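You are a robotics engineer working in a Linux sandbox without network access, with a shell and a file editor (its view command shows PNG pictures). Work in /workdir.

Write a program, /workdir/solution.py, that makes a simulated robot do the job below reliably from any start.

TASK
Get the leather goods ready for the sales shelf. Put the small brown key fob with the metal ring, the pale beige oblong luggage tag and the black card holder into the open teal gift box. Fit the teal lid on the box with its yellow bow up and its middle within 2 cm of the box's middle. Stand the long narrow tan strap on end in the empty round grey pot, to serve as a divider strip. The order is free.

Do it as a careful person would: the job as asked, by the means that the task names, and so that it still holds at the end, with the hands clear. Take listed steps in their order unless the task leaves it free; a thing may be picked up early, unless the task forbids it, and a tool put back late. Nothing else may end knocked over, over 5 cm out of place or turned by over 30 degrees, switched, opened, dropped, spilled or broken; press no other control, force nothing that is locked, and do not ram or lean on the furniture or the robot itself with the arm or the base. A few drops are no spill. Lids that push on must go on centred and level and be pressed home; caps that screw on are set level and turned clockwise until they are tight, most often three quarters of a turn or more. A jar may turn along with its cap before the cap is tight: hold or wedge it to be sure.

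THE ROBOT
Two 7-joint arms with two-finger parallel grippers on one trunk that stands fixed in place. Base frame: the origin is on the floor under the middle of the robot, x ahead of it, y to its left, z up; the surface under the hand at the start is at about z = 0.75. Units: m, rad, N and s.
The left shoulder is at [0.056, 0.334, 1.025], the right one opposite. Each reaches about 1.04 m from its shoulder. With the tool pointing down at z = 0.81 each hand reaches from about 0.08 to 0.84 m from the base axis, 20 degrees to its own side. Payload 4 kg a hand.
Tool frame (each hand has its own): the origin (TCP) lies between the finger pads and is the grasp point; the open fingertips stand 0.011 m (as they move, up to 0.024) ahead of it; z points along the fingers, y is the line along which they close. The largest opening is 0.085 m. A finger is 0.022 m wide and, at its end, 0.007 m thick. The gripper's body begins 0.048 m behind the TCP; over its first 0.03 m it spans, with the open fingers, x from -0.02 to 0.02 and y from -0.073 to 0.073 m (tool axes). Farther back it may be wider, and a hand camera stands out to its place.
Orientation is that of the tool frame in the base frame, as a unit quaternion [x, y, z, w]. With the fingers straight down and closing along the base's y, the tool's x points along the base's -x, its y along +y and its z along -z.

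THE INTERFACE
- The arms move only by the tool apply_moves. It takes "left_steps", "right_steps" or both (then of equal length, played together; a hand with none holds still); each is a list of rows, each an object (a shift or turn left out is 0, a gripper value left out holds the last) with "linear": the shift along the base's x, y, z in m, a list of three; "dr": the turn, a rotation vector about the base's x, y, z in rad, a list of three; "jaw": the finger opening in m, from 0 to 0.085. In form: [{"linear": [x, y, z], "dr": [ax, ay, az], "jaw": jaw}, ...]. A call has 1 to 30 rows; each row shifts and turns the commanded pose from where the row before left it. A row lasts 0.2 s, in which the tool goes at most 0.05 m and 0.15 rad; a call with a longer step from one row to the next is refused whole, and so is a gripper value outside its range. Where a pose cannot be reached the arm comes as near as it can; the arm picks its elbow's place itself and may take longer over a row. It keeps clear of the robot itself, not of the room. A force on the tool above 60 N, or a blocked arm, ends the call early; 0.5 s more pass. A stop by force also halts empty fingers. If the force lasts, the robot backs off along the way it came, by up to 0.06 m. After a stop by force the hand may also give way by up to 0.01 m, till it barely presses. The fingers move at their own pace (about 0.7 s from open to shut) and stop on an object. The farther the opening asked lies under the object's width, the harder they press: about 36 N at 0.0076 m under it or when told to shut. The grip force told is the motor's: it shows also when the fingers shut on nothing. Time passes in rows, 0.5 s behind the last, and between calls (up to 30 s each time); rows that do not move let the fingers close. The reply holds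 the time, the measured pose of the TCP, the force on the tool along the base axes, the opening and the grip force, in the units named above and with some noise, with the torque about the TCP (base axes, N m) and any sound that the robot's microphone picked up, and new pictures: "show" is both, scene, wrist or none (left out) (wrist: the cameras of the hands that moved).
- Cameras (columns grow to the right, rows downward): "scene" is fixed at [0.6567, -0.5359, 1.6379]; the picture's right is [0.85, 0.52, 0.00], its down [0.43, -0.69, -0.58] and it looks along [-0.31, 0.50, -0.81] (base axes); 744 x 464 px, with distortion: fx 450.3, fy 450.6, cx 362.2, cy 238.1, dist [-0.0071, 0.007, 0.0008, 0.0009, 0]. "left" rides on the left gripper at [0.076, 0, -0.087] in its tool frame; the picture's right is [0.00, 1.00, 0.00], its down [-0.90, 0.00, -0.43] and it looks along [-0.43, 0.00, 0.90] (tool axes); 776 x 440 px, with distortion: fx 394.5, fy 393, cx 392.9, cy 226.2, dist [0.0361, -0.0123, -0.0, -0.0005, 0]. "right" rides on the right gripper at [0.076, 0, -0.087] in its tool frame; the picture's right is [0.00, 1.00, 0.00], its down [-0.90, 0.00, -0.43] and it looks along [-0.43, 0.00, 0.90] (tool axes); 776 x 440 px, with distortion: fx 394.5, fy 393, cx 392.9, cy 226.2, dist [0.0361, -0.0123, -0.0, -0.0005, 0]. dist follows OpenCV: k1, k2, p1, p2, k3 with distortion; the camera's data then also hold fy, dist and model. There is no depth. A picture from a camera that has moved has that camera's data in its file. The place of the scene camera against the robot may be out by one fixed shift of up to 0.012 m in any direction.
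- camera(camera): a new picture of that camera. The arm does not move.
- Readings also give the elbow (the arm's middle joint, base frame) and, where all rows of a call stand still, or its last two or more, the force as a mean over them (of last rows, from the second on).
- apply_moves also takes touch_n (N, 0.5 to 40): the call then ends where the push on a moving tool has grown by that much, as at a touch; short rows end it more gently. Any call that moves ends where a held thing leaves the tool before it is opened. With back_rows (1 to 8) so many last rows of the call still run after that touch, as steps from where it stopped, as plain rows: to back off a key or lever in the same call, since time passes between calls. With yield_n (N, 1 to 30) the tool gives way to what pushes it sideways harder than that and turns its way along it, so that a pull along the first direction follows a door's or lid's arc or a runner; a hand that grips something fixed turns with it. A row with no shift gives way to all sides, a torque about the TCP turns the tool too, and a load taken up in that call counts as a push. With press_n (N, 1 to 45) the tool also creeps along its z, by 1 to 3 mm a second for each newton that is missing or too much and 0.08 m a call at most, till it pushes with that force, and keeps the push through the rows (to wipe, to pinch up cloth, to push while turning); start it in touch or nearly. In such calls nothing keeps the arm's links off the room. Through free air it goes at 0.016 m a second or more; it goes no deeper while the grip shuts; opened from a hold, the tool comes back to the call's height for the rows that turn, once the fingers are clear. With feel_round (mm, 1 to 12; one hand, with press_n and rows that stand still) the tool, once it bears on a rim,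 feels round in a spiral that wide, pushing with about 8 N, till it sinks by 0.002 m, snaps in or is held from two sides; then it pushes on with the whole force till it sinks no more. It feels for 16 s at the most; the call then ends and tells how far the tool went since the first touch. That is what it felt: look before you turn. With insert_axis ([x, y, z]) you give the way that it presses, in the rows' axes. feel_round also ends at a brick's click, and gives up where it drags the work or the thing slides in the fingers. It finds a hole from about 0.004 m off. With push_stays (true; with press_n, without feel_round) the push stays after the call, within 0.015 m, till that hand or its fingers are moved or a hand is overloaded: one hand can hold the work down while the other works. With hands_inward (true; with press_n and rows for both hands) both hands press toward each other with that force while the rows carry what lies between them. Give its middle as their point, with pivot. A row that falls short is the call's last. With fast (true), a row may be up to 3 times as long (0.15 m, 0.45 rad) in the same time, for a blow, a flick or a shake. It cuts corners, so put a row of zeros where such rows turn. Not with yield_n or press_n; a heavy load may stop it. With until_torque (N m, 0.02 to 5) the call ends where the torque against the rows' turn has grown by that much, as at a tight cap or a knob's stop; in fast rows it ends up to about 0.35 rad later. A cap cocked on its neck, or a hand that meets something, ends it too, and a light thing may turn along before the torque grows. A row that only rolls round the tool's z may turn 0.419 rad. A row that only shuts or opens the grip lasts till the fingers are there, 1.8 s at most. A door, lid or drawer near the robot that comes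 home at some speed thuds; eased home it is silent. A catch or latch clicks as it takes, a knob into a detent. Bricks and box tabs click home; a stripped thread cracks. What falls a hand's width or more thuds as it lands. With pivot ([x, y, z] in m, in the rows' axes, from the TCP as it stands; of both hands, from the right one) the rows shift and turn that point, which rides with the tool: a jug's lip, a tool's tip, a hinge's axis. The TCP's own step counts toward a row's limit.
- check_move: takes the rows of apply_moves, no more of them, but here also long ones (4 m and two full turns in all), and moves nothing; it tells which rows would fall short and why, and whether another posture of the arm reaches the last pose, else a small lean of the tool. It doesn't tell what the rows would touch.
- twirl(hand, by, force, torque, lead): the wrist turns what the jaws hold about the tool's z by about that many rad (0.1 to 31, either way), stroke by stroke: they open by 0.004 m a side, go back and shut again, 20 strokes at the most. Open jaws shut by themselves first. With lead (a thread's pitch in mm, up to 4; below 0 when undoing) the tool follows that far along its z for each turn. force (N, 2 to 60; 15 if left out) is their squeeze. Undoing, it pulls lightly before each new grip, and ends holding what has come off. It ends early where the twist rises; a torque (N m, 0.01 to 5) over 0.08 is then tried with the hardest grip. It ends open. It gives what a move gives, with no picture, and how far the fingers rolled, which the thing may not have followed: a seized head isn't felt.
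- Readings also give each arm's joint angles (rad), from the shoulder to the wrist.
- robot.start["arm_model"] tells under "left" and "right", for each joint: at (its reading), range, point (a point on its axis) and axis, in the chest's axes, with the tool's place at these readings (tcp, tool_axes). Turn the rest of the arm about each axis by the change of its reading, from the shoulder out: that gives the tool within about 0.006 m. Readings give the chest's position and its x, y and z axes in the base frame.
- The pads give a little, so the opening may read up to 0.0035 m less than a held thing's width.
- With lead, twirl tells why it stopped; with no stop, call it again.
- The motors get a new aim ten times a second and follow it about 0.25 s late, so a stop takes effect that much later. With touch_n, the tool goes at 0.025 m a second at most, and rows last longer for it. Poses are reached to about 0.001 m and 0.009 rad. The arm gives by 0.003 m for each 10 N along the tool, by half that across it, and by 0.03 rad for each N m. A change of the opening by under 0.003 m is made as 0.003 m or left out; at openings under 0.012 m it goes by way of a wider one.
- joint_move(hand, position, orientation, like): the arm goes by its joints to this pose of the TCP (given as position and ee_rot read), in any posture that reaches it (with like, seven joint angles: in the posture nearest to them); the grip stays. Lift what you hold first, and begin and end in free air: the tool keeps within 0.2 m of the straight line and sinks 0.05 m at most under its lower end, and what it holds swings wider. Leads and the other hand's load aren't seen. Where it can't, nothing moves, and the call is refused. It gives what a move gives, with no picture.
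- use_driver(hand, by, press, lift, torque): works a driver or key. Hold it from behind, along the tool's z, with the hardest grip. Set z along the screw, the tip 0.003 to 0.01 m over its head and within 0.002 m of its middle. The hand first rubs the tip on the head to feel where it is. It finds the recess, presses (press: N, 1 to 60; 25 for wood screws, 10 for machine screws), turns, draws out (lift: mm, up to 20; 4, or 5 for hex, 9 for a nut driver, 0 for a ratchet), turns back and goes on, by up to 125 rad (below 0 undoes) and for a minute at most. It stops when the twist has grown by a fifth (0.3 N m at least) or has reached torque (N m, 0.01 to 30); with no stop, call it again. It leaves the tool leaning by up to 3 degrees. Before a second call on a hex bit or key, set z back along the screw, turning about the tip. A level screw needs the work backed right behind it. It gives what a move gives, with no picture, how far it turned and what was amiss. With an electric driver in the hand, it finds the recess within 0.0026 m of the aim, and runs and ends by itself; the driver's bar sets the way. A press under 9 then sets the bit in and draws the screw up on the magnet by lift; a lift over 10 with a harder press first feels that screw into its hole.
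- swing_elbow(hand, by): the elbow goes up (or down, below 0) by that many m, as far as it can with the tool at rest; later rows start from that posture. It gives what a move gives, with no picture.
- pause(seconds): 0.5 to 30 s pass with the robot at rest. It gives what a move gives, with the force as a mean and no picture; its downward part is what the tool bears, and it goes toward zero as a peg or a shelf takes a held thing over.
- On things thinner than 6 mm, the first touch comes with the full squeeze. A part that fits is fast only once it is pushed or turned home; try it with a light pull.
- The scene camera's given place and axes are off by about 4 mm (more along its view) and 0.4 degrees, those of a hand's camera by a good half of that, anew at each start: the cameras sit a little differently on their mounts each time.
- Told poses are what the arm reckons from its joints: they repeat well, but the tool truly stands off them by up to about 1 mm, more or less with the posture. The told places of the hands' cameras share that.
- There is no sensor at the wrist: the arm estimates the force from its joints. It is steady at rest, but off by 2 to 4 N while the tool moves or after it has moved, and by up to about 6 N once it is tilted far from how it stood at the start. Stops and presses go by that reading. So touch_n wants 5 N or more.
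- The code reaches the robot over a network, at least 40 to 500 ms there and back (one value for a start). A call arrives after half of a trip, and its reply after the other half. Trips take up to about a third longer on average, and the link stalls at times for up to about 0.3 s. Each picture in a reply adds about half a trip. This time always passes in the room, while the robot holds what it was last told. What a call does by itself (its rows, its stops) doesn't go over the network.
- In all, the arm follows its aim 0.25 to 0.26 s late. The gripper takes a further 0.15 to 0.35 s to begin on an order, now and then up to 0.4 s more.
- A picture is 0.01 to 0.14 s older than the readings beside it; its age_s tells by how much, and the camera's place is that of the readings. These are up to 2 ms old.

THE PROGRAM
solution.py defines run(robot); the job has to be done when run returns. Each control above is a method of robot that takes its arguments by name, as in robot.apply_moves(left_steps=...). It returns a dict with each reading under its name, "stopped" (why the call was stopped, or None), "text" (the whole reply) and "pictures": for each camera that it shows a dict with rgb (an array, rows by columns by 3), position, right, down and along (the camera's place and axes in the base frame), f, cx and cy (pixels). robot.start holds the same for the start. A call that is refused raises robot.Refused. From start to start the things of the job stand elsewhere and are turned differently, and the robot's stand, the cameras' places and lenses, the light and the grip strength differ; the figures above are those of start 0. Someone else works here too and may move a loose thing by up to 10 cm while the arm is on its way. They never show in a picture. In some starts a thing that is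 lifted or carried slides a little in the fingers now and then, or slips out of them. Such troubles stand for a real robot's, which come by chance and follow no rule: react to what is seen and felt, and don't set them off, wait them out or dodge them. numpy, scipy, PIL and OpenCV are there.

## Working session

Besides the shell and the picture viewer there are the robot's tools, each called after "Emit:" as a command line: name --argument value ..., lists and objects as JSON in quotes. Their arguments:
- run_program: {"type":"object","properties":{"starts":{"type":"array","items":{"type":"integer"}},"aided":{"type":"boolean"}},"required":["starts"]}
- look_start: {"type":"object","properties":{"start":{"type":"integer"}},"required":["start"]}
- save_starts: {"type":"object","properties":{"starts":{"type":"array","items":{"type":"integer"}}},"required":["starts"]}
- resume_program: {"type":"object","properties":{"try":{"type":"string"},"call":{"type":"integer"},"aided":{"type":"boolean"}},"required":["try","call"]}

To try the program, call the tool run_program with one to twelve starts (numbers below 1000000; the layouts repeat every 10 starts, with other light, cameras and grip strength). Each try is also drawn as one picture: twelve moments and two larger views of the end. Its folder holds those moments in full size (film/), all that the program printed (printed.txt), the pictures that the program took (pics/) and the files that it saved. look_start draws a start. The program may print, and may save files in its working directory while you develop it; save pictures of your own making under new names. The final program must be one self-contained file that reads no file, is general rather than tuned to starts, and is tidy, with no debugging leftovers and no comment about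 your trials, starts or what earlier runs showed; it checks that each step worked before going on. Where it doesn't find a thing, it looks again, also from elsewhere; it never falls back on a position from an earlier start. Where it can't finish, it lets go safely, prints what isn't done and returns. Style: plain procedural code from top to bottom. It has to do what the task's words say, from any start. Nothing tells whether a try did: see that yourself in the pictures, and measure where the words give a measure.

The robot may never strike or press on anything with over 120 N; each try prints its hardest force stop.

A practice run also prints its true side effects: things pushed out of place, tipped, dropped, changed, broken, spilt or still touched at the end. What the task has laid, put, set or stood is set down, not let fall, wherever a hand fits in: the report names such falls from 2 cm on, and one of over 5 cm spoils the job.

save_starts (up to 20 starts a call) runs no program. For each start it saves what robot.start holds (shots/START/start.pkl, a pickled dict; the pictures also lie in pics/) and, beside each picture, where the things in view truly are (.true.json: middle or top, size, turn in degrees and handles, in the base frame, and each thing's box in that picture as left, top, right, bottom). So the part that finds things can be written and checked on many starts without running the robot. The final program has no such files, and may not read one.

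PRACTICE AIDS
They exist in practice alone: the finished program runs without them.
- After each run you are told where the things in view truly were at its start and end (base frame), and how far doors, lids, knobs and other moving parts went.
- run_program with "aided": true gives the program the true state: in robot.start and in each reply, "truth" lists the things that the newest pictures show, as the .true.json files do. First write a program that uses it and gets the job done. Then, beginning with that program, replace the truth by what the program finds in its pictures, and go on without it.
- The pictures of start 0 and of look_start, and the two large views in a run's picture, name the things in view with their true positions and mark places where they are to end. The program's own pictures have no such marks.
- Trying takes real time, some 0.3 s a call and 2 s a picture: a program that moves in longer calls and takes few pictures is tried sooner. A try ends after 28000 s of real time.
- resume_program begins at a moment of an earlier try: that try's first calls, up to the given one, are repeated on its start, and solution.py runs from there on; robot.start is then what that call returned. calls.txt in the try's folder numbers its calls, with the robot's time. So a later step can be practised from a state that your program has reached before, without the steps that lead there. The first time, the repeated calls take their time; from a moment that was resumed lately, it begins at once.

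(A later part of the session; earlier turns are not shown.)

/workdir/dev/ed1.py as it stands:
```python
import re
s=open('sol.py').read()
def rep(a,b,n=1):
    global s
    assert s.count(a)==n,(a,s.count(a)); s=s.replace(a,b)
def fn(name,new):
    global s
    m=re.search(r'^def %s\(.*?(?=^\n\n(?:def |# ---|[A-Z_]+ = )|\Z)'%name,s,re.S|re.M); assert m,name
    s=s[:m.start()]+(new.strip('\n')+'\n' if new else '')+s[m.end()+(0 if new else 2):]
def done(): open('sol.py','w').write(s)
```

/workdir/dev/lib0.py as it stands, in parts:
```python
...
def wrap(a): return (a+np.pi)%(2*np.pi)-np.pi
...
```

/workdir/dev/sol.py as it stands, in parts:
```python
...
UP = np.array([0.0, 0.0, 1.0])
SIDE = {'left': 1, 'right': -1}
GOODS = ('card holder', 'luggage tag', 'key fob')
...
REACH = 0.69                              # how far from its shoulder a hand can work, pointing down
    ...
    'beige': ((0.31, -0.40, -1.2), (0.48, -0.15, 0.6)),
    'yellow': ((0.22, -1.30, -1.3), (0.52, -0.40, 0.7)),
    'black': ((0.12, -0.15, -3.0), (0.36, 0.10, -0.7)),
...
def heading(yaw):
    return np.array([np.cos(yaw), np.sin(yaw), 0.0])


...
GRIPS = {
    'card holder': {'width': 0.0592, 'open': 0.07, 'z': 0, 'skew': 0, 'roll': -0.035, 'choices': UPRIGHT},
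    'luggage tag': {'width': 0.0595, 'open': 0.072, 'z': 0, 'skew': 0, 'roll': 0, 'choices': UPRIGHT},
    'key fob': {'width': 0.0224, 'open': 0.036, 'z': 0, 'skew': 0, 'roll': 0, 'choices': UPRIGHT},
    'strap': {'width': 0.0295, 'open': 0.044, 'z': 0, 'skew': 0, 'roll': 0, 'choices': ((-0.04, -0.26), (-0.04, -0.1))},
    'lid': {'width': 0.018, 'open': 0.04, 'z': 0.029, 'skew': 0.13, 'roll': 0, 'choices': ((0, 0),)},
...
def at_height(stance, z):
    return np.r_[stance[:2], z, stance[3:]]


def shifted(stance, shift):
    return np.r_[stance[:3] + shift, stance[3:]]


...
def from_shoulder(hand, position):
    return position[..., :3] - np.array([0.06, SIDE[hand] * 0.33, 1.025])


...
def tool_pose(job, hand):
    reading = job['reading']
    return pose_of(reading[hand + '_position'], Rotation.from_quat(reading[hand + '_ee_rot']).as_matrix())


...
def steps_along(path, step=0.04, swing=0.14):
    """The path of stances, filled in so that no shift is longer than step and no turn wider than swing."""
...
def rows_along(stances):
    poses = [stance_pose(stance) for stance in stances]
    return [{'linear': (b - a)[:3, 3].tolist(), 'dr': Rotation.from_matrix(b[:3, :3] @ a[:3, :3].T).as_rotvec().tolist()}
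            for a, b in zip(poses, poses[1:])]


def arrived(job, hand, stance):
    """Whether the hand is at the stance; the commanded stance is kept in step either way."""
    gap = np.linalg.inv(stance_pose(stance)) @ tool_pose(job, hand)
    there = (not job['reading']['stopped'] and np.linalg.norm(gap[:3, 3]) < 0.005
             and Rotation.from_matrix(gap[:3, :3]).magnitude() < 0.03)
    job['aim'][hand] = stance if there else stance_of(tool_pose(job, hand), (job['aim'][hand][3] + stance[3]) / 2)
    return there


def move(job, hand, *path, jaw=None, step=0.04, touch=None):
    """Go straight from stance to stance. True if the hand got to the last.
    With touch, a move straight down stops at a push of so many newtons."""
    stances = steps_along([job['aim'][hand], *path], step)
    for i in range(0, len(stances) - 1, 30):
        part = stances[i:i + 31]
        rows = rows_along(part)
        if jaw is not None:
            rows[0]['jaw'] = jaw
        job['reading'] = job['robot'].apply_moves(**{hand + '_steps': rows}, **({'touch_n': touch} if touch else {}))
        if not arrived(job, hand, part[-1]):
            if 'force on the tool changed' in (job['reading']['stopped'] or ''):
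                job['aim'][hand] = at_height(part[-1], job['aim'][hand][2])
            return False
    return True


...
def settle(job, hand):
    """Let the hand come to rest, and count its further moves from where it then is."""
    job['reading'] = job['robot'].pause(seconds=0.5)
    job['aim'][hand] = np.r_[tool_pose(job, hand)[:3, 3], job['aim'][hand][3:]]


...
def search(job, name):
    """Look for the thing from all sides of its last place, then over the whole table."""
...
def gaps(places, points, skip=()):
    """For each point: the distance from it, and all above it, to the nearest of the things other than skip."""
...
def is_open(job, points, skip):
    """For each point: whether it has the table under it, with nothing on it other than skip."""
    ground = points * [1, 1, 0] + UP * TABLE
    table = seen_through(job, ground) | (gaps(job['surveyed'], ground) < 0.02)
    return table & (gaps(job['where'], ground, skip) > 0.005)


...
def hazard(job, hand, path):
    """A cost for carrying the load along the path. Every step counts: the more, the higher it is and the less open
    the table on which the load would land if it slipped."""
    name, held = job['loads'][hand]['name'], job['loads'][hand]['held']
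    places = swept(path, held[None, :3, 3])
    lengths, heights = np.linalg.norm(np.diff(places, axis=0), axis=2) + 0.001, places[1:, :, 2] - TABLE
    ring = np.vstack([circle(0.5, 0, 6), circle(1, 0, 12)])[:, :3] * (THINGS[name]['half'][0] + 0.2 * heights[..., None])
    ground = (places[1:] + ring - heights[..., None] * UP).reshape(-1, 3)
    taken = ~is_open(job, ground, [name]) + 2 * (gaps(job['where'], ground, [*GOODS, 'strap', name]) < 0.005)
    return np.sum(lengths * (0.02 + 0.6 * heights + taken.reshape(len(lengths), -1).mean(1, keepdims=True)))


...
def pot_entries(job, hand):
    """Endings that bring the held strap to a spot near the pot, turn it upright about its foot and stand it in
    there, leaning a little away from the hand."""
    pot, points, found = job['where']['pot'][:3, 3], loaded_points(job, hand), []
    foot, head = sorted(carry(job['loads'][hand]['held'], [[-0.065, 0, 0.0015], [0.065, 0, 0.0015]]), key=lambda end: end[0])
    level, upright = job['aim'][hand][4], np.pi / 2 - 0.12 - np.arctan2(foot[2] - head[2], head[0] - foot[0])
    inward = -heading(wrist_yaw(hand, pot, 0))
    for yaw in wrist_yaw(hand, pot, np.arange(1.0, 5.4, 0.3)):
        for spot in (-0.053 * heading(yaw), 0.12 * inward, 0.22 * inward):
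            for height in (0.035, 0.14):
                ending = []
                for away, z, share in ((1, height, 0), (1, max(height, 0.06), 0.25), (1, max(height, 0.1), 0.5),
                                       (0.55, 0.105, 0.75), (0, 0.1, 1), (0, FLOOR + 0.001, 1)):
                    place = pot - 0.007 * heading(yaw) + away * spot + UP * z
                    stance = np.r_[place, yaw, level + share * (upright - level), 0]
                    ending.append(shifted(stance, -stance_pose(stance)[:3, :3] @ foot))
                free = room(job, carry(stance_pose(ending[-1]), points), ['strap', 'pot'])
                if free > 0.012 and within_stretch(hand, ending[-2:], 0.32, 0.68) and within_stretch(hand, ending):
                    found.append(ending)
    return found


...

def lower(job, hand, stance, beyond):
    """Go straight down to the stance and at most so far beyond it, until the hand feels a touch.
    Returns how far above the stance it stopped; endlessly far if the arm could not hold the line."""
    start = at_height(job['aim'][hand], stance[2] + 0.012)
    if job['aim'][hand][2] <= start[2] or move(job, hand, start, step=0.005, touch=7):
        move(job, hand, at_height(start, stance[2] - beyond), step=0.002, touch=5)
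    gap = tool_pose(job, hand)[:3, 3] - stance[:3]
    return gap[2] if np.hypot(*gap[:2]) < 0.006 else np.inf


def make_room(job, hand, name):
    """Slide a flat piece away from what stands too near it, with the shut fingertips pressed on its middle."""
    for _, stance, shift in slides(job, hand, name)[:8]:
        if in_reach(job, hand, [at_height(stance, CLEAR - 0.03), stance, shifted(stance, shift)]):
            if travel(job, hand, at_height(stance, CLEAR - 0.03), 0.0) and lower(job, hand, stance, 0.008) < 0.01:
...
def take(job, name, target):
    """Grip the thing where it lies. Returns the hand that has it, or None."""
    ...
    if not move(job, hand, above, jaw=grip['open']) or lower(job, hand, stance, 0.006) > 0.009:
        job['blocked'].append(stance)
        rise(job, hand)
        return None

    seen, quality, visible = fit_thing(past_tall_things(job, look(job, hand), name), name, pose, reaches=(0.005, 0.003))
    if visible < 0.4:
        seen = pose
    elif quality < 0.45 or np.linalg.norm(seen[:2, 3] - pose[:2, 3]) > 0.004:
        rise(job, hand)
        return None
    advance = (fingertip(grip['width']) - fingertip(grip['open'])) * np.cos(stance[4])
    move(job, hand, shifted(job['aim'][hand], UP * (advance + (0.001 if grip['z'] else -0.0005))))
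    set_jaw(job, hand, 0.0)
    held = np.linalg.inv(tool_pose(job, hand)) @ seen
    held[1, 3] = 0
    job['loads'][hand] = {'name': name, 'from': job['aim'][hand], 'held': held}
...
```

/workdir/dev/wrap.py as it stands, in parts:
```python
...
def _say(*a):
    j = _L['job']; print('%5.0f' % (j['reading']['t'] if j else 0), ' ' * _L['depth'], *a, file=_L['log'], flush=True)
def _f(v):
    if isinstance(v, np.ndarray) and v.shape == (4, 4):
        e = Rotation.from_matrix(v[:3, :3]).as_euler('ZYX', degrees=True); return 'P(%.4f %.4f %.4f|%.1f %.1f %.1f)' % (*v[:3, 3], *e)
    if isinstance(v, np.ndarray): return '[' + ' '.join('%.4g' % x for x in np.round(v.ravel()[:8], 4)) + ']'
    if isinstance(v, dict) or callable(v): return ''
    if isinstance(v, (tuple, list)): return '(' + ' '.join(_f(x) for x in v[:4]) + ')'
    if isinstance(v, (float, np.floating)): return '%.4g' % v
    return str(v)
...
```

```bash
cd /workdir/dev; python - <<'EOF'
from ed1 import *
rep("'yellow': ((0.22, -1.30, -1.3), (0.52, -0.40, 0.7)),","'yellow': ((0.12, -1.30, -1.3), (0.55, -0.15, 0.9)),")
rep("elif quality < 0.45 or np.linalg.norm(seen","elif quality < 0.3 or np.linalg.norm(seen")
rep("np.linalg.norm(gap[:3, 3]) < 0.005\n","np.linalg.norm(gap[:3, 3]) < 0.007\n")
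rep("np.pi / 2 - 0.12 - np.arctan2","np.pi / 2 - 0.2 - np.arctan2")
rep("place = pot - 0.007 * heading(yaw) + away","place = pot - 0.004 * heading(yaw) + away")
rep("for spot in (-0.053 * heading(yaw),","for spot in (-0.056 * heading(yaw),")
rep('''def move(job, hand, *path''','''def touched(job):
    return 'force on the tool changed' in (job['reading']['stopped'] or '')


def move(job, hand, *path''')
rep("            if 'force on the tool changed' in (job['reading']['stopped'] or ''):\n","            if touched(job):\n")
fn('lower','''
def lower(job, hand, stance, beyond):
    """Go straight down to the stance and at most so far beyond it, until the hand feels a touch; an early touch
    counts only if it comes again. Returns how far above the stance it stopped, or infinity if it left the line."""
    for _ in range(3):
        start = at_height(job['aim'][hand], stance[2] + 0.012)
        if job['aim'][hand][2] <= start[2] or move(job, hand, start, step=0.005, touch=7):
            move(job, hand, at_height(start, stance[2] - beyond), step=0.002, touch=6)
        early = touched(job) and job['aim'][hand][2] > stance[2] + 0.003
        if not early or not move(job, hand, shifted(job['aim'][hand], -0.005 * UP), step=0.002, touch=7):
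            break
    gap = tool_pose(job, hand)[:3, 3] - stance[:3]
    return gap[2] if np.hypot(*gap[:2]) < 0.006 else np.inf
''')
rep("""    taken = ~is_open(job, ground, [name]) + 2 * (gaps(job['where'], ground, [*GOODS, 'strap', name]) < 0.005)
""","""    far = np.min([np.hypot(*from_shoulder(either, ground)[:, :2].T) for either in SIDE], 0) > REACH
    tall = gaps(job['where'], ground, [*GOODS, 'strap', name]) < 0.005
    taken = ~is_open(job, ground, [name]) + 2 * (tall | far)
""")
rep("the less open\n    the table on which the load would land if it slipped.","the less open\n    and within reach the table on which the load would land if it slipped.")
done()
EOF
cat > inject.py <<'EOF'


# ================= fault injection (development only)
_rng = np.random.default_rng(); _left = {n: 3 for n in GOODS}; _left.update(strap=3, lid=0)
_mv2 = move
def move(job, hand, *path, **k):
    load = job['loads'].get(hand)
    if len(path) > 2 and load and _left[load['name']] > 0 and (load['name'] != 'luggage tag' or len(path) > 6):
        name = load['name']; _left[name] -= 1; kind = 'wall'
        path = list(path)
        if name == 'strap':
            st = steps_along([job['aim'][hand], *path]); i = len(st) - _rng.integers(2, 11); kind = 'pivot'
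        elif name == 'lid':
            st = steps_along([job['aim'][hand], *path]); i = len(st) - _rng.integers(2, 7); kind = 'lid'
        else:
            lid = job['where']['lid'][:3, 3]
            if _rng.random() < P_LID and np.hypot(*from_shoulder(hand, lid)[:2]) < 0.66:
                kind = 'onlid'; spot = np.r_[(lid + heading(_rng.uniform(0, 6.3)) * _rng.uniform(0.02, 0.1))[:2], path[2][2:]]
                st = steps_along([job['aim'][hand], *path[:3], spot]); st = np.vstack([st, st[-1:], st[-1:], st[-1:]]); i = len(st) - 3
            else:
                box = job['where']['box'][:3, 3]; d = _rng.uniform(0.075, 0.135); out = path[-3] - path[-2]; out /= np.linalg.norm(out)
                a = steps_along([job['aim'][hand], *path[:-3], path[-2] + out * (d + 0.04)]); i = len(a)
                st = np.vstack([a, [path[-2] + out * (d - 0.04 * j) for j in range(3)]]); kind += ' %.3f' % d
        st = st[:i + 3]; rows = rows_along(st); rows[i - 1]['jaw'] = min(0.085, GRIPS[name]['width'] + 0.025)
        for part in (rows[:-8], rows[-8:]):
            for j in range(0, len(part), 30):
                job['reading'] = job['robot'].apply_moves(**{hand + '_steps': part[j:j + 30]})
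                if job['reading']['stopped']: break
            if job['reading']['stopped']: break
        arrived(job, hand, st[-1]); settle(job, hand); _say('INJECT', name, kind, _f(st[i]), job['reading']['stopped'])
        return False
    return _mv2(job, hand, *path, **k)
EOF
cat > buildi.sh <<'EOF'
#!/bin/sh
cd /workdir && cat dev/sol.py dev/wrap.py dev/inject.py > solution.py && echo "$1" >> solution.py && python -c "import ast;ast.parse(open('solution.py').read())"
EOF
sh buildi.sh "P_LID=0.35"
```

```text
(no output)
```

Emit:
run_program --starts '[110,112,113,115,117,118]' --aided true

```text
start 110: the program ran to its end; ended at 1010 s after 511 calls; force stops 1, the hardest at 60 N; side effects: none; picture: runs/018_start110/film.png
truly, at the start (base frame, m): leather key fob middle [0.584, 0.253, 0.753], turned -170.0 degrees; gift box top [0.482, 0.11, 0.754], turned -161.0 degrees; leather luggage tag middle [0.448, -0.125, 0.751], turned 32.0 degrees; plain card holder middle [0.461, 0.365, 0.753], turned 125.0 degrees; box lid middle [0.645, -0.113, 0.776], turned -92.0 degrees; gift box middle [0.482, 0.11, 0.798], turned -161.0 degrees; leather strap middle [0.505, -0.003, 0.751], turned 85.0 degrees; brush pot top [0.492, -0.356, 0.754], turned -87.0 degrees; brush pot middle [0.492, -0.356, 0.792], turned -87.0 degrees; rivet press lever middle [0.828, 0.334, 1.039], turned to -0.0 degrees (shut 0.0, open 55.0); rivet press ram middle [0.79, 0.3, 0.895], slid to -0.0 (shut 0.0, open 0.026); brown whisker middle [0.688, 0.204, 0.756], turned -62.0 degrees; brown whisker middle [0.694, 0.155, 0.756], turned 74.0 degrees
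truly, at the end (base frame, m): leather key fob middle [0.482, 0.199, 0.754], turned -157.0 degrees; leather luggage tag middle [0.526, -0.01, 0.754], turned 109.0 degrees; plain card holder middle [0.408, 0.296, 0.752], turned -152.0 degrees; box lid middle [0.483, 0.11, 0.847], turned -70.0 degrees; gift box middle [0.482, 0.11, 0.798], turned -161.0 degrees; leather strap middle [0.505, -0.003, 0.751], turned 85.0 degrees; brush pot top [0.492, -0.356, 0.754], turned -87.0 degrees; brush pot middle [0.492, -0.356, 0.792], turned -87.0 degrees
truly, parts that move: rivet press lever turns from 0 (shut) to 55 (open) degrees: -0 at the start, -0 to -0 on the way, -0 at the end; rivet press ram slides from 0 (shut) to 26 (open) mm: -0 at the start, -0 to -0 on the way, -0 at the end
Not done: card holder, luggage tag, key fob, strap

start 112: the program ran to its end; ended at 1113 s after 705 calls; force stops 0; side effects: none; picture: runs/018_start112/film.png
truly, at the start (base frame, m): leather key fob middle [0.387, 0.355, 0.753], turned 179.0 degrees; gift box top [0.59, 0.1, 0.754], turned 90.0 degrees; leather luggage tag middle [0.434, -0.137, 0.751], turned -45.0 degrees; plain card holder middle [0.523, 0.244, 0.753], turned -88.0 degrees; box lid middle [0.612, -0.141, 0.776], turned 179.0 degrees; gift box middle [0.59, 0.1, 0.798], turned 90.0 degrees; leather strap middle [0.402, 0.027, 0.751], turned -10.0 degrees; brush pot top [0.457, -0.386, 0.754], turned -147.0 degrees; brush pot middle [0.457, -0.386, 0.792], turned -147.0 degrees; leather patch middle [0.787, -0.104, 0.756], turned 105.0 degrees; leather patch middle [0.787, -0.105, 0.754], turned 106.0 degrees; leather patch middle [0.787, -0.105, 0.752], turned 107.0 degrees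; leather patch middle [0.788, -0.101, 0.753], turned 104.0 degrees; rivet press lever middle [0.828, 0.334, 1.039], turned to -0.0 degrees (shut 0.0, open 55.0)
truly, at the end (base frame, m): leather key fob middle [0.493, 0.083, 0.754], turned 89.0 degrees; gift box top [0.592, 0.101, 0.754], turned 90.0 degrees; leather luggage tag middle [0.427, 0.208, 0.751], turned 1.0 degrees; plain card holder middle [0.584, 0.242, 0.761], turned 176.0 degrees; box lid middle [0.592, 0.099, 0.847], turned -180.0 degrees; gift box middle [0.592, 0.101, 0.798], turned 90.0 degrees; leather strap middle [0.464, -0.369, 0.818], turned 155.0 degrees; brush pot top [0.457, -0.386, 0.754], turned -147.0 degrees; brush pot middle [0.457, -0.386, 0.792], turned -147.0 degrees
truly, parts that move: rivet press lever turns from 0 (shut) to 55 (open) degrees: -0 at the start, -0 to -0 on the way, -0 at the end; rivet press ram slides from 0 (shut) to 26 (open) mm: -0 at the start, -0 to -0 on the way, -0 at the end
Not done: card holder, luggage tag, key fob

start 113: the program ran to its end; ended at 2271 s after 1126 calls; force stops 0; side effects: none; picture: runs/018_start113/film.png
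truly, at the start (base frame, m): leather key fob middle [0.365, 0.418, 0.753], turned 142.0 degrees; gift box top [0.54, 0.15, 0.754], turned 90.0 degrees; leather luggage tag middle [0.372, -0.369, 0.751], turned -63.0 degrees; plain card holder middle [0.412, 0.268, 0.753], turned 84.0 degrees; box lid middle [0.452, -0.074, 0.776], turned 15.0 degrees; gift box middle [0.54, 0.15, 0.798], turned 90.0 degrees; leather strap middle [0.348, -0.026, 0.751], turned 158.0 degrees; brush pot top [0.7, -0.2, 0.754], turned 50.0 degrees; rivet press lever middle [0.778, 0.384, 1.039], turned to -0.0 degrees (shut 0.0, open 55.0); brush pot middle [0.7, -0.2, 0.792], turned 50.0 degrees; rivet press ram middle [0.74, 0.35, 0.895], slid to -0.0 (shut 0.0, open 0.026)
truly, at the end (base frame, m): leather key fob middle [0.579, 0.241, 0.754], turned -178.0 degrees; gift box top [0.54, 0.15, 0.754], turned 90.0 degrees; leather luggage tag middle [0.536, 0.053, 0.751], turned -90.0 degrees; plain card holder middle [0.444, -0.094, 0.802], turned 51.0 degrees; box lid middle [0.452, -0.074, 0.776], turned 15.0 degrees; gift box middle [0.54, 0.15, 0.798], turned 90.0 degrees; leather strap middle [0.697, -0.319, 0.765], turned -136.0 degrees; brush pot top [0.7, -0.2, 0.754], turned 50.0 degrees; rivet press lever middle [0.778, 0.384, 1.039], turned to -0.0 degrees (shut 0.0, open 55.0); rivet press ram middle [0.74, 0.35, 0.895], slid to -0.0 (shut 0.0, open 0.026)
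truly, parts that move: rivet press lever turns from 0 (shut) to 55 (open) degrees: -0 at the start, -0 to -0 on the way, -0 at the end; rivet press ram slides from 0 (shut) to 26 (open) mm: -0 at the start, -0 to -0 on the way, -0 at the end
Not done: card holder, luggage tag, key fob, lid, strap

start 115: the program ran to its end; ended at 1179 s after 624 calls; force stops 0; side effects: none; picture: runs/018_start115/film.png
truly, at the start (base frame, m): leather key fob middle [0.528, 0.438, 0.753], turned -65.0 degrees; gift box top [0.54, 0.1, 0.754], turned 90.0 degrees; leather luggage tag middle [0.452, -0.377, 0.751], turned -155.0 degrees; plain card holder middle [0.431, 0.335, 0.753], turned -86.0 degrees; box lid middle [0.433, -0.219, 0.776], turned -154.0 degrees; gift box middle [0.54, 0.1, 0.798], turned 90.0 degrees; leather strap middle [0.408, 0.155, 0.751], turned 20.0 degrees; brush pot middle [0.537, -0.367, 0.792], turned -84.0 degrees; rivet press lever middle [0.778, 0.334, 1.039], turned to -0.0 degrees (shut 0.0, open 55.0); rivet press ram middle [0.74, 0.3, 0.895], slid to -0.0 (shut 0.0, open 0.026); brown whisker middle [0.638, 0.205, 0.756], turned -62.0 degrees; brown whisker middle [0.644, 0.155, 0.756], turned 74.0 degrees; brown nose middle [0.651, 0.181, 0.755], turned 96.0 degrees; brown cat holder middle [0.643, 0.18, 0.753], turned 96.0 degrees; crooked brown whisker middle [0.659, 0.209, 0.756], turned 144.0 degrees; brown whisker middle [0.663, 0.157, 0.756], turned -62.0 degrees
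truly, at the end (base frame, m): leather key fob middle [0.537, 0.189, 0.758], turned -3.0 degrees; gift box top [0.54, 0.1, 0.754], turned 90.0 degrees; leather luggage tag middle [0.541, 0.103, 0.755], turned 135.0 degrees; plain card holder middle [0.538, 0.204, 0.753], turned 0.0 degrees; box lid middle [0.54, 0.1, 0.847], turned -180.0 degrees; gift box middle [0.54, 0.1, 0.798], turned 90.0 degrees; leather strap middle [0.528, -0.352, 0.816], turned -144.0 degrees; brush pot middle [0.537, -0.367, 0.792], turned -84.0 degrees; rivet press lever middle [0.778, 0.334, 1.039], turned to -0.0 degrees (shut 0.0, open 55.0); rivet press ram middle [0.74, 0.3, 0.895], slid to -0.0 (shut 0.0, open 0.026); nylon mallet middle [0.693, 0.414, 0.77], turned -1.0 degrees
truly, parts that move: rivet press lever turns from 0 (shut) to 55 (open) degrees: -0 at the start, -0 to -0 on the way, -0 at the end; rivet press ram slides from 0 (shut) to 26 (open) mm: -0 at the start, -0 to -0 on the way, -0 at the end; hot stamp ram slides from 0 (shut) to 26 (open) mm: -0 at the start, -0 to -0 on the way, -0 at the end
Not done: card holder, key fob

start 117: the program ran to its end; ended at 1144 s after 659 calls; force stops 0; side effects: none; picture: runs/018_start117/film.png
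truly, at the start (base frame, m): leather key fob middle [0.581, 0.233, 0.753], turned -30.0 degrees; gift box top [0.59, 0.1, 0.754], turned 90.0 degrees; leather luggage tag middle [0.576, -0.4, 0.751], turned 101.0 degrees; plain card holder middle [0.417, 0.386, 0.753], turned 37.0 degrees; box lid middle [0.685, -0.242, 0.776], turned 175.0 degrees; gift box middle [0.59, 0.1, 0.798], turned 90.0 degrees; leather strap middle [0.435, -0.058, 0.751], turned -11.0 degrees; brush pot top [0.433, -0.318, 0.754], turned -129.0 degrees; brush pot middle [0.433, -0.318, 0.792], turned -129.0 degrees; brown whisker middle [0.688, 0.204, 0.756], turned -62.0 degrees; brown whisker middle [0.694, 0.155, 0.756], turned 74.0 degrees; brown nose middle [0.701, 0.181, 0.755], turned 96.0 degrees; brown cat holder middle [0.694, 0.18, 0.753], turned 96.0 degrees; rivet press ram middle [0.79, 0.3, 0.895], slid to -0.0 (shut 0.0, open 0.026); crooked brown whisker middle [0.709, 0.209, 0.756], turned 144.0 degrees; rivet press lever middle [0.828, 0.334, 1.039], turned to -0.0 degrees (shut 0.0, open 55.0)
truly, at the end (base frame, m): leather key fob middle [0.585, 0.183, 0.753], turned 4.0 degrees; leather luggage tag middle [0.673, -0.282, 0.781], turned 92.0 degrees; plain card holder middle [0.473, 0.107, 0.752], turned 83.0 degrees; box lid middle [0.682, -0.241, 0.776], turned 175.0 degrees; gift box middle [0.59, 0.1, 0.798], turned 90.0 degrees; leather strap middle [0.439, -0.298, 0.819], turned 163.0 degrees; brush pot top [0.433, -0.318, 0.754], turned -129.0 degrees; brush pot middle [0.433, -0.318, 0.792], turned -129.0 degrees
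truly, parts that move: rivet press ram slides from 0 (shut) to 26 (open) mm: -0 at the start, -0 to -0 on the way, -0 at the end; rivet press lever turns from 0 (shut) to 55 (open) degrees: -0 at the start, -0 to -0 on the way, -0 at the end
Not done: card holder, luggage tag, key fob, lid

start 118: the program ran to its end; ended at 886 s after 507 calls; force stops 0; side effects: none; picture: runs/018_start118/film.png
truly, at the start (base frame, m): leather key fob middle [0.443, 0.379, 0.753], turned 62.0 degrees; gift box top [0.328, 0.048, 0.754], turned 16.0 degrees; leather luggage tag middle [0.483, -0.307, 0.751], turned 66.0 degrees; plain card holder middle [0.329, 0.264, 0.753], turned 149.0 degrees; box lid middle [0.518, -0.011, 0.776], turned -32.0 degrees; gift box middle [0.328, 0.048, 0.798], turned 16.0 degrees; leather strap middle [0.322, -0.155, 0.751], turned 80.0 degrees; brush pot top [0.596, -0.218, 0.754], turned 146.0 degrees; brush pot middle [0.596, -0.218, 0.792], turned 146.0 degrees; leather patch middle [0.687, -0.103, 0.756], turned 105.0 degrees; leather patch middle [0.687, -0.105, 0.754], turned 107.0 degrees; leather patch middle [0.687, -0.105, 0.752], turned 107.0 degrees; leather patch middle [0.688, -0.101, 0.753], turned 104.0 degrees; leather patch middle [0.687, -0.102, 0.751], turned 105.0 degrees; rivet press lever middle [0.728, 0.334, 1.039], turned to -0.0 degrees (shut 0.0, open 55.0)
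truly, at the end (base frame, m): leather key fob middle [0.285, 0.187, 0.754], turned 13.0 degrees; leather luggage tag middle [0.352, -0.045, 0.751], turned 107.0 degrees; plain card holder middle [0.298, 0.135, 0.783], turned -163.0 degrees; box lid middle [0.328, 0.052, 0.847], turned -73.0 degrees; gift box middle [0.328, 0.051, 0.798], turned 17.0 degrees; leather strap middle [0.574, -0.256, 0.815], turned 1.0 degrees; brush pot top [0.596, -0.218, 0.754], turned 146.0 degrees; rivet press lever middle [0.728, 0.334, 1.039], turned to -0.0 degrees (shut 0.0, open 55.0); rivet press ram middle [0.69, 0.3, 0.895], slid to -0.0 (shut 0.0, open 0.026); nylon mallet middle [0.643, 0.414, 0.77], turned -1.0 degrees; brush pot middle [0.596, -0.218, 0.792], turned 146.0 degrees; hot stamp press middle [0.672, 0.535, 0.862], turned 90.0 degrees; hot stamp ram middle [0.7, 0.535, 0.872], slid to -0.0 (shut 0.0, open 0.026); brown whisker middle [0.588, 0.205, 0.756], turned -62.0 degrees
truly, parts that move: rivet press lever turns from 0 (shut) to 55 (open) degrees: -0 at the start, -0 to -0 on the way, -0 at the end; rivet press ram slides from 0 (shut) to 26 (open) mm: -0 at the start, -0 to -0 on the way, -0 at the end; hot stamp ram slides from 0 (shut) to 26 (open) mm: -0 at the start, -0 to -0 on the way, -0 at the end
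Not done: card holder, luggage tag, key fob, strap
```

```bash
cd /workdir/dev; cat > inj.py <<'EOF'
import sys,re,glob,numpy as np
for run in sys.argv[1:]:
  for d in sorted(glob.glob(f'/workdir/runs/{run}_start*')):
    L=open(d+'/log.txt').read().split('\n'); T={}
    for i,l in enumerate(L):
        for m in re.finditer(r'TRUE ([a-z ]+) \[([^\]]*)\] y(-?\d+) t(\d+)',l): T[m[1]]=(np.array(m[2].split(','),float),int(m[3]),int(m[4]))
        m=re.search(r'INJECT (card holder|luggage tag|key fob|strap|lid) (\w+( [\d.]+)?)',l)
        if m:
            name=m[1]; st=None; ev=[]; end='?'
            for k in L[i+1:]:
                n=re.search(r'TRUE %s \[([^\]]*)\] y(-?\d+) t(\d+)'%name,k)
                if n and st is None: st=(np.array(n[1].split(','),float),n[3],re.search(r'shot (\d+)',k)[1])
                if '> search' in k: ev.append('S')
                if '> make_room' in k: ev.append('m')
                if '> free' in k: ev.append('F')
                if '> put_back' in k: ev.append('b')
                if re.search('= take.*None',k): ev.append('?')
                if re.search('= take.*(left|right)',k): end='regrip'; break
                if '= achieve' in k: end='DONE' if 'True' in k else 'FAIL'; break
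            rel=''
            if st:
                for t in ('box','lid','pot'):
                    if t in T and t!=name:
                        a=np.radians(T[t][1]); v=(st[0]-T[t][0])[:2]@np.array([[np.cos(a),-np.sin(a)],[np.sin(a),np.cos(a)]])
                        if np.hypot(*v)<.17: rel+=' %s(%.0f %.0f)'%(t,*(v*1000))
            print(d[-3:],l[:5],'%-6s %-11s'%(name.split()[-1],m[2]),st and 'z%.3f t%s shot %s'%(st[0][2],st[1],st[2]),rel,'|',''.join(ev)[1:],end)
EOF
python inj.py 018; grep -h 'STOP' ../runs/018_start110/log.txt | cut -c1-250
```

```text
110   122 holder wall 0.109  z0.752 t177 shot 15  box(4 -111) | S? FAIL
110   274 tag    wall 0.134  z0.754 t0 shot 34  box(-3 128) lid(-99 -123) | ?m?m?m?m?m?m?m?m?m?m?m?m? FAIL
110   499 fob    wall 0.107  z0.759 t3 shot 64  box(1 -117) | ?m?b? regrip
110   620 fob    wall 0.081  z0.754 t175 shot 74  box(-28 -88) | S?m??m??m??m?? FAIL
112    70 holder wall 0.133  z0.762 t9 shot 12  box(140 4) | ????????????? FAIL
112   433 tag    wall 0.101  z0.751 t0 shot 52  box(3 97) | S? FAIL
112   549 fob    wall 0.112  z0.757 t169 shot 71  box(-4 114) | ? regrip
112   591 fob    wall 0.097  z0.756 t175 shot 76  box(-11 83) | ?m??m?S?S? regrip
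112   726 fob    wall 0.124  z0.754 t175 shot 89  box(-19 105) | ?m??m? FAIL
112   906 strap  pivot       z0.751 t0 shot 106  pot(-63 -156) | ? regrip
112   971 strap  pivot       z0.751 t180 shot 117  pot(-132 -45) | ? regrip
112  1033 strap  pivot       z0.751 t180 shot 128  | S? regrip
113    75 holder wall 0.133  z0.753 t0 shot 12  |  regrip
113   108 holder wall 0.092  z0.753 t0 shot 14  box(154 66) |  regrip
113   147 holder onlid       z0.802 t20 shot 16  lid(-13 -17) | S? FAIL
113   289 tag    wall 0.101  z0.751 t0 shot 34  | ? regrip
113   337 tag    wall 0.094  z0.751 t0 shot 37  box(-97 4) lid(114 101) | S? FAIL
113   478 fob    wall 0.096  z0.754 t175 shot 56  box(91 -39) | ??S?S?S?S?S?S?S?S?S?S?S? FAIL
113  1745 strap  pivot       z0.763 t0 shot 224  | ???????? regrip
113  2090 strap  pivot       z0.766 t1 shot 246  pot(-94 -73) | S??? FAIL
115    81 holder wall 0.125  z0.753 t0 shot 12  box(104 2) | S? FAIL
115   247 tag    wall 0.114  z0.751 t180 shot 32  box(-139 37) | S? regrip
115   308 tag    wall 0.102  z0.751 t180 shot 38  box(-133 31) | m? regrip
115   380 tag    wall 0.125  z0.751 t180 shot 42  box(-148 27) | S? regrip
115   568 fob    wall 0.111  z0.758 t0 shot 57  box(89 3) | S???S?S?S?S?S?S?S?S?S?S? FAIL
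115   927 strap  pivot       z0.751 t0 shot 109  box(49 143) lid(143 -49) | ? regrip
115   997 strap  pivot       z0.751 t0 shot 114  | ? regrip
115  1063 strap  pivot       z0.751 t180 shot 119  | S?? regrip
117    76 holder wall 0.109  z0.752 t177 shot 12  box(7 117) | S? FAIL
117   202 tag    onlid       z0.751 t0 shot 31  |  regrip
117   235 tag    onlid       z0.792 t22 shot 33  lid(11 38) | S? FAIL
117   356 fob    wall 0.097  z0.753 t0 shot 51  box(113 50) | ??m??m? regrip
117   479 fob    wall 0.080  z0.753 t0 shot 61  box(83 5) | S?S?S?S?S?S?S? FAIL
117   948 strap  pivot       z0.751 t0 shot 107  | ? regrip
117   996 strap  pivot       z0.751 t0 shot 112  | ? regrip
117  1051 strap  pivot       z0.751 t0 shot 117  | S? regrip
118    68 holder wall 0.118  z0.783 t56 shot 12  box(-4 90) | S?S? FAIL
118   218 tag    wall 0.085  z0.751 t0 shot 37  box(-3 -96) lid(-123 -117) | S? FAIL
118   335 fob    onlid       z0.773 t33 shot 56  lid(-38 86) | m?m?m?m?m?m?m?m?m? regrip
118   558 fob    wall 0.100  z0.753 t0 shot 67  box(-18 163) | ? regrip
118   598 fob    wall 0.082  z0.754 t175 shot 71  box(-1 143) | ? FAIL
118   697 strap  pivot       z0.751 t0 shot 82  | ? regrip
118   763 strap  pivot       z0.815 t90 shot 87  pot(-3 44) | S? FAIL
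```

```bash
cd /workdir; ls; ls dev; wc -l dev/sol.py
```

```text
dev
pics
runs
shots
solution.py
start0
view
build.sh
buildi.sh
cal.pkl
cal0.py
col0.py
common.py
d9v.py
data9.py
drops.py
e1.py
e10.py
e2.py
e3.py
e4.py
e5.py
e6.py
e7.py
e8.py
e9.py
e_a.py
ed1.py
ev.py
find.pkl
inj.py
inject.py
jb.py
lib0.py
opt_box.py
p1_see.py
rs.py
sol.py
sol_v1.py
sol_v2.py
sol_v3.py
sol_v4.py
t1.py
t10.py
t2.py
t3.py
t4.py
t5.py
t6.py
t7.py
t8.py
t9.py
t_find.py
t_mask.py
t_pose.py
t_rep.py
t_room.py
t_size.py
t_v.py
wrap.py
x1.py
x2.py
1264 dev/sol.py
```

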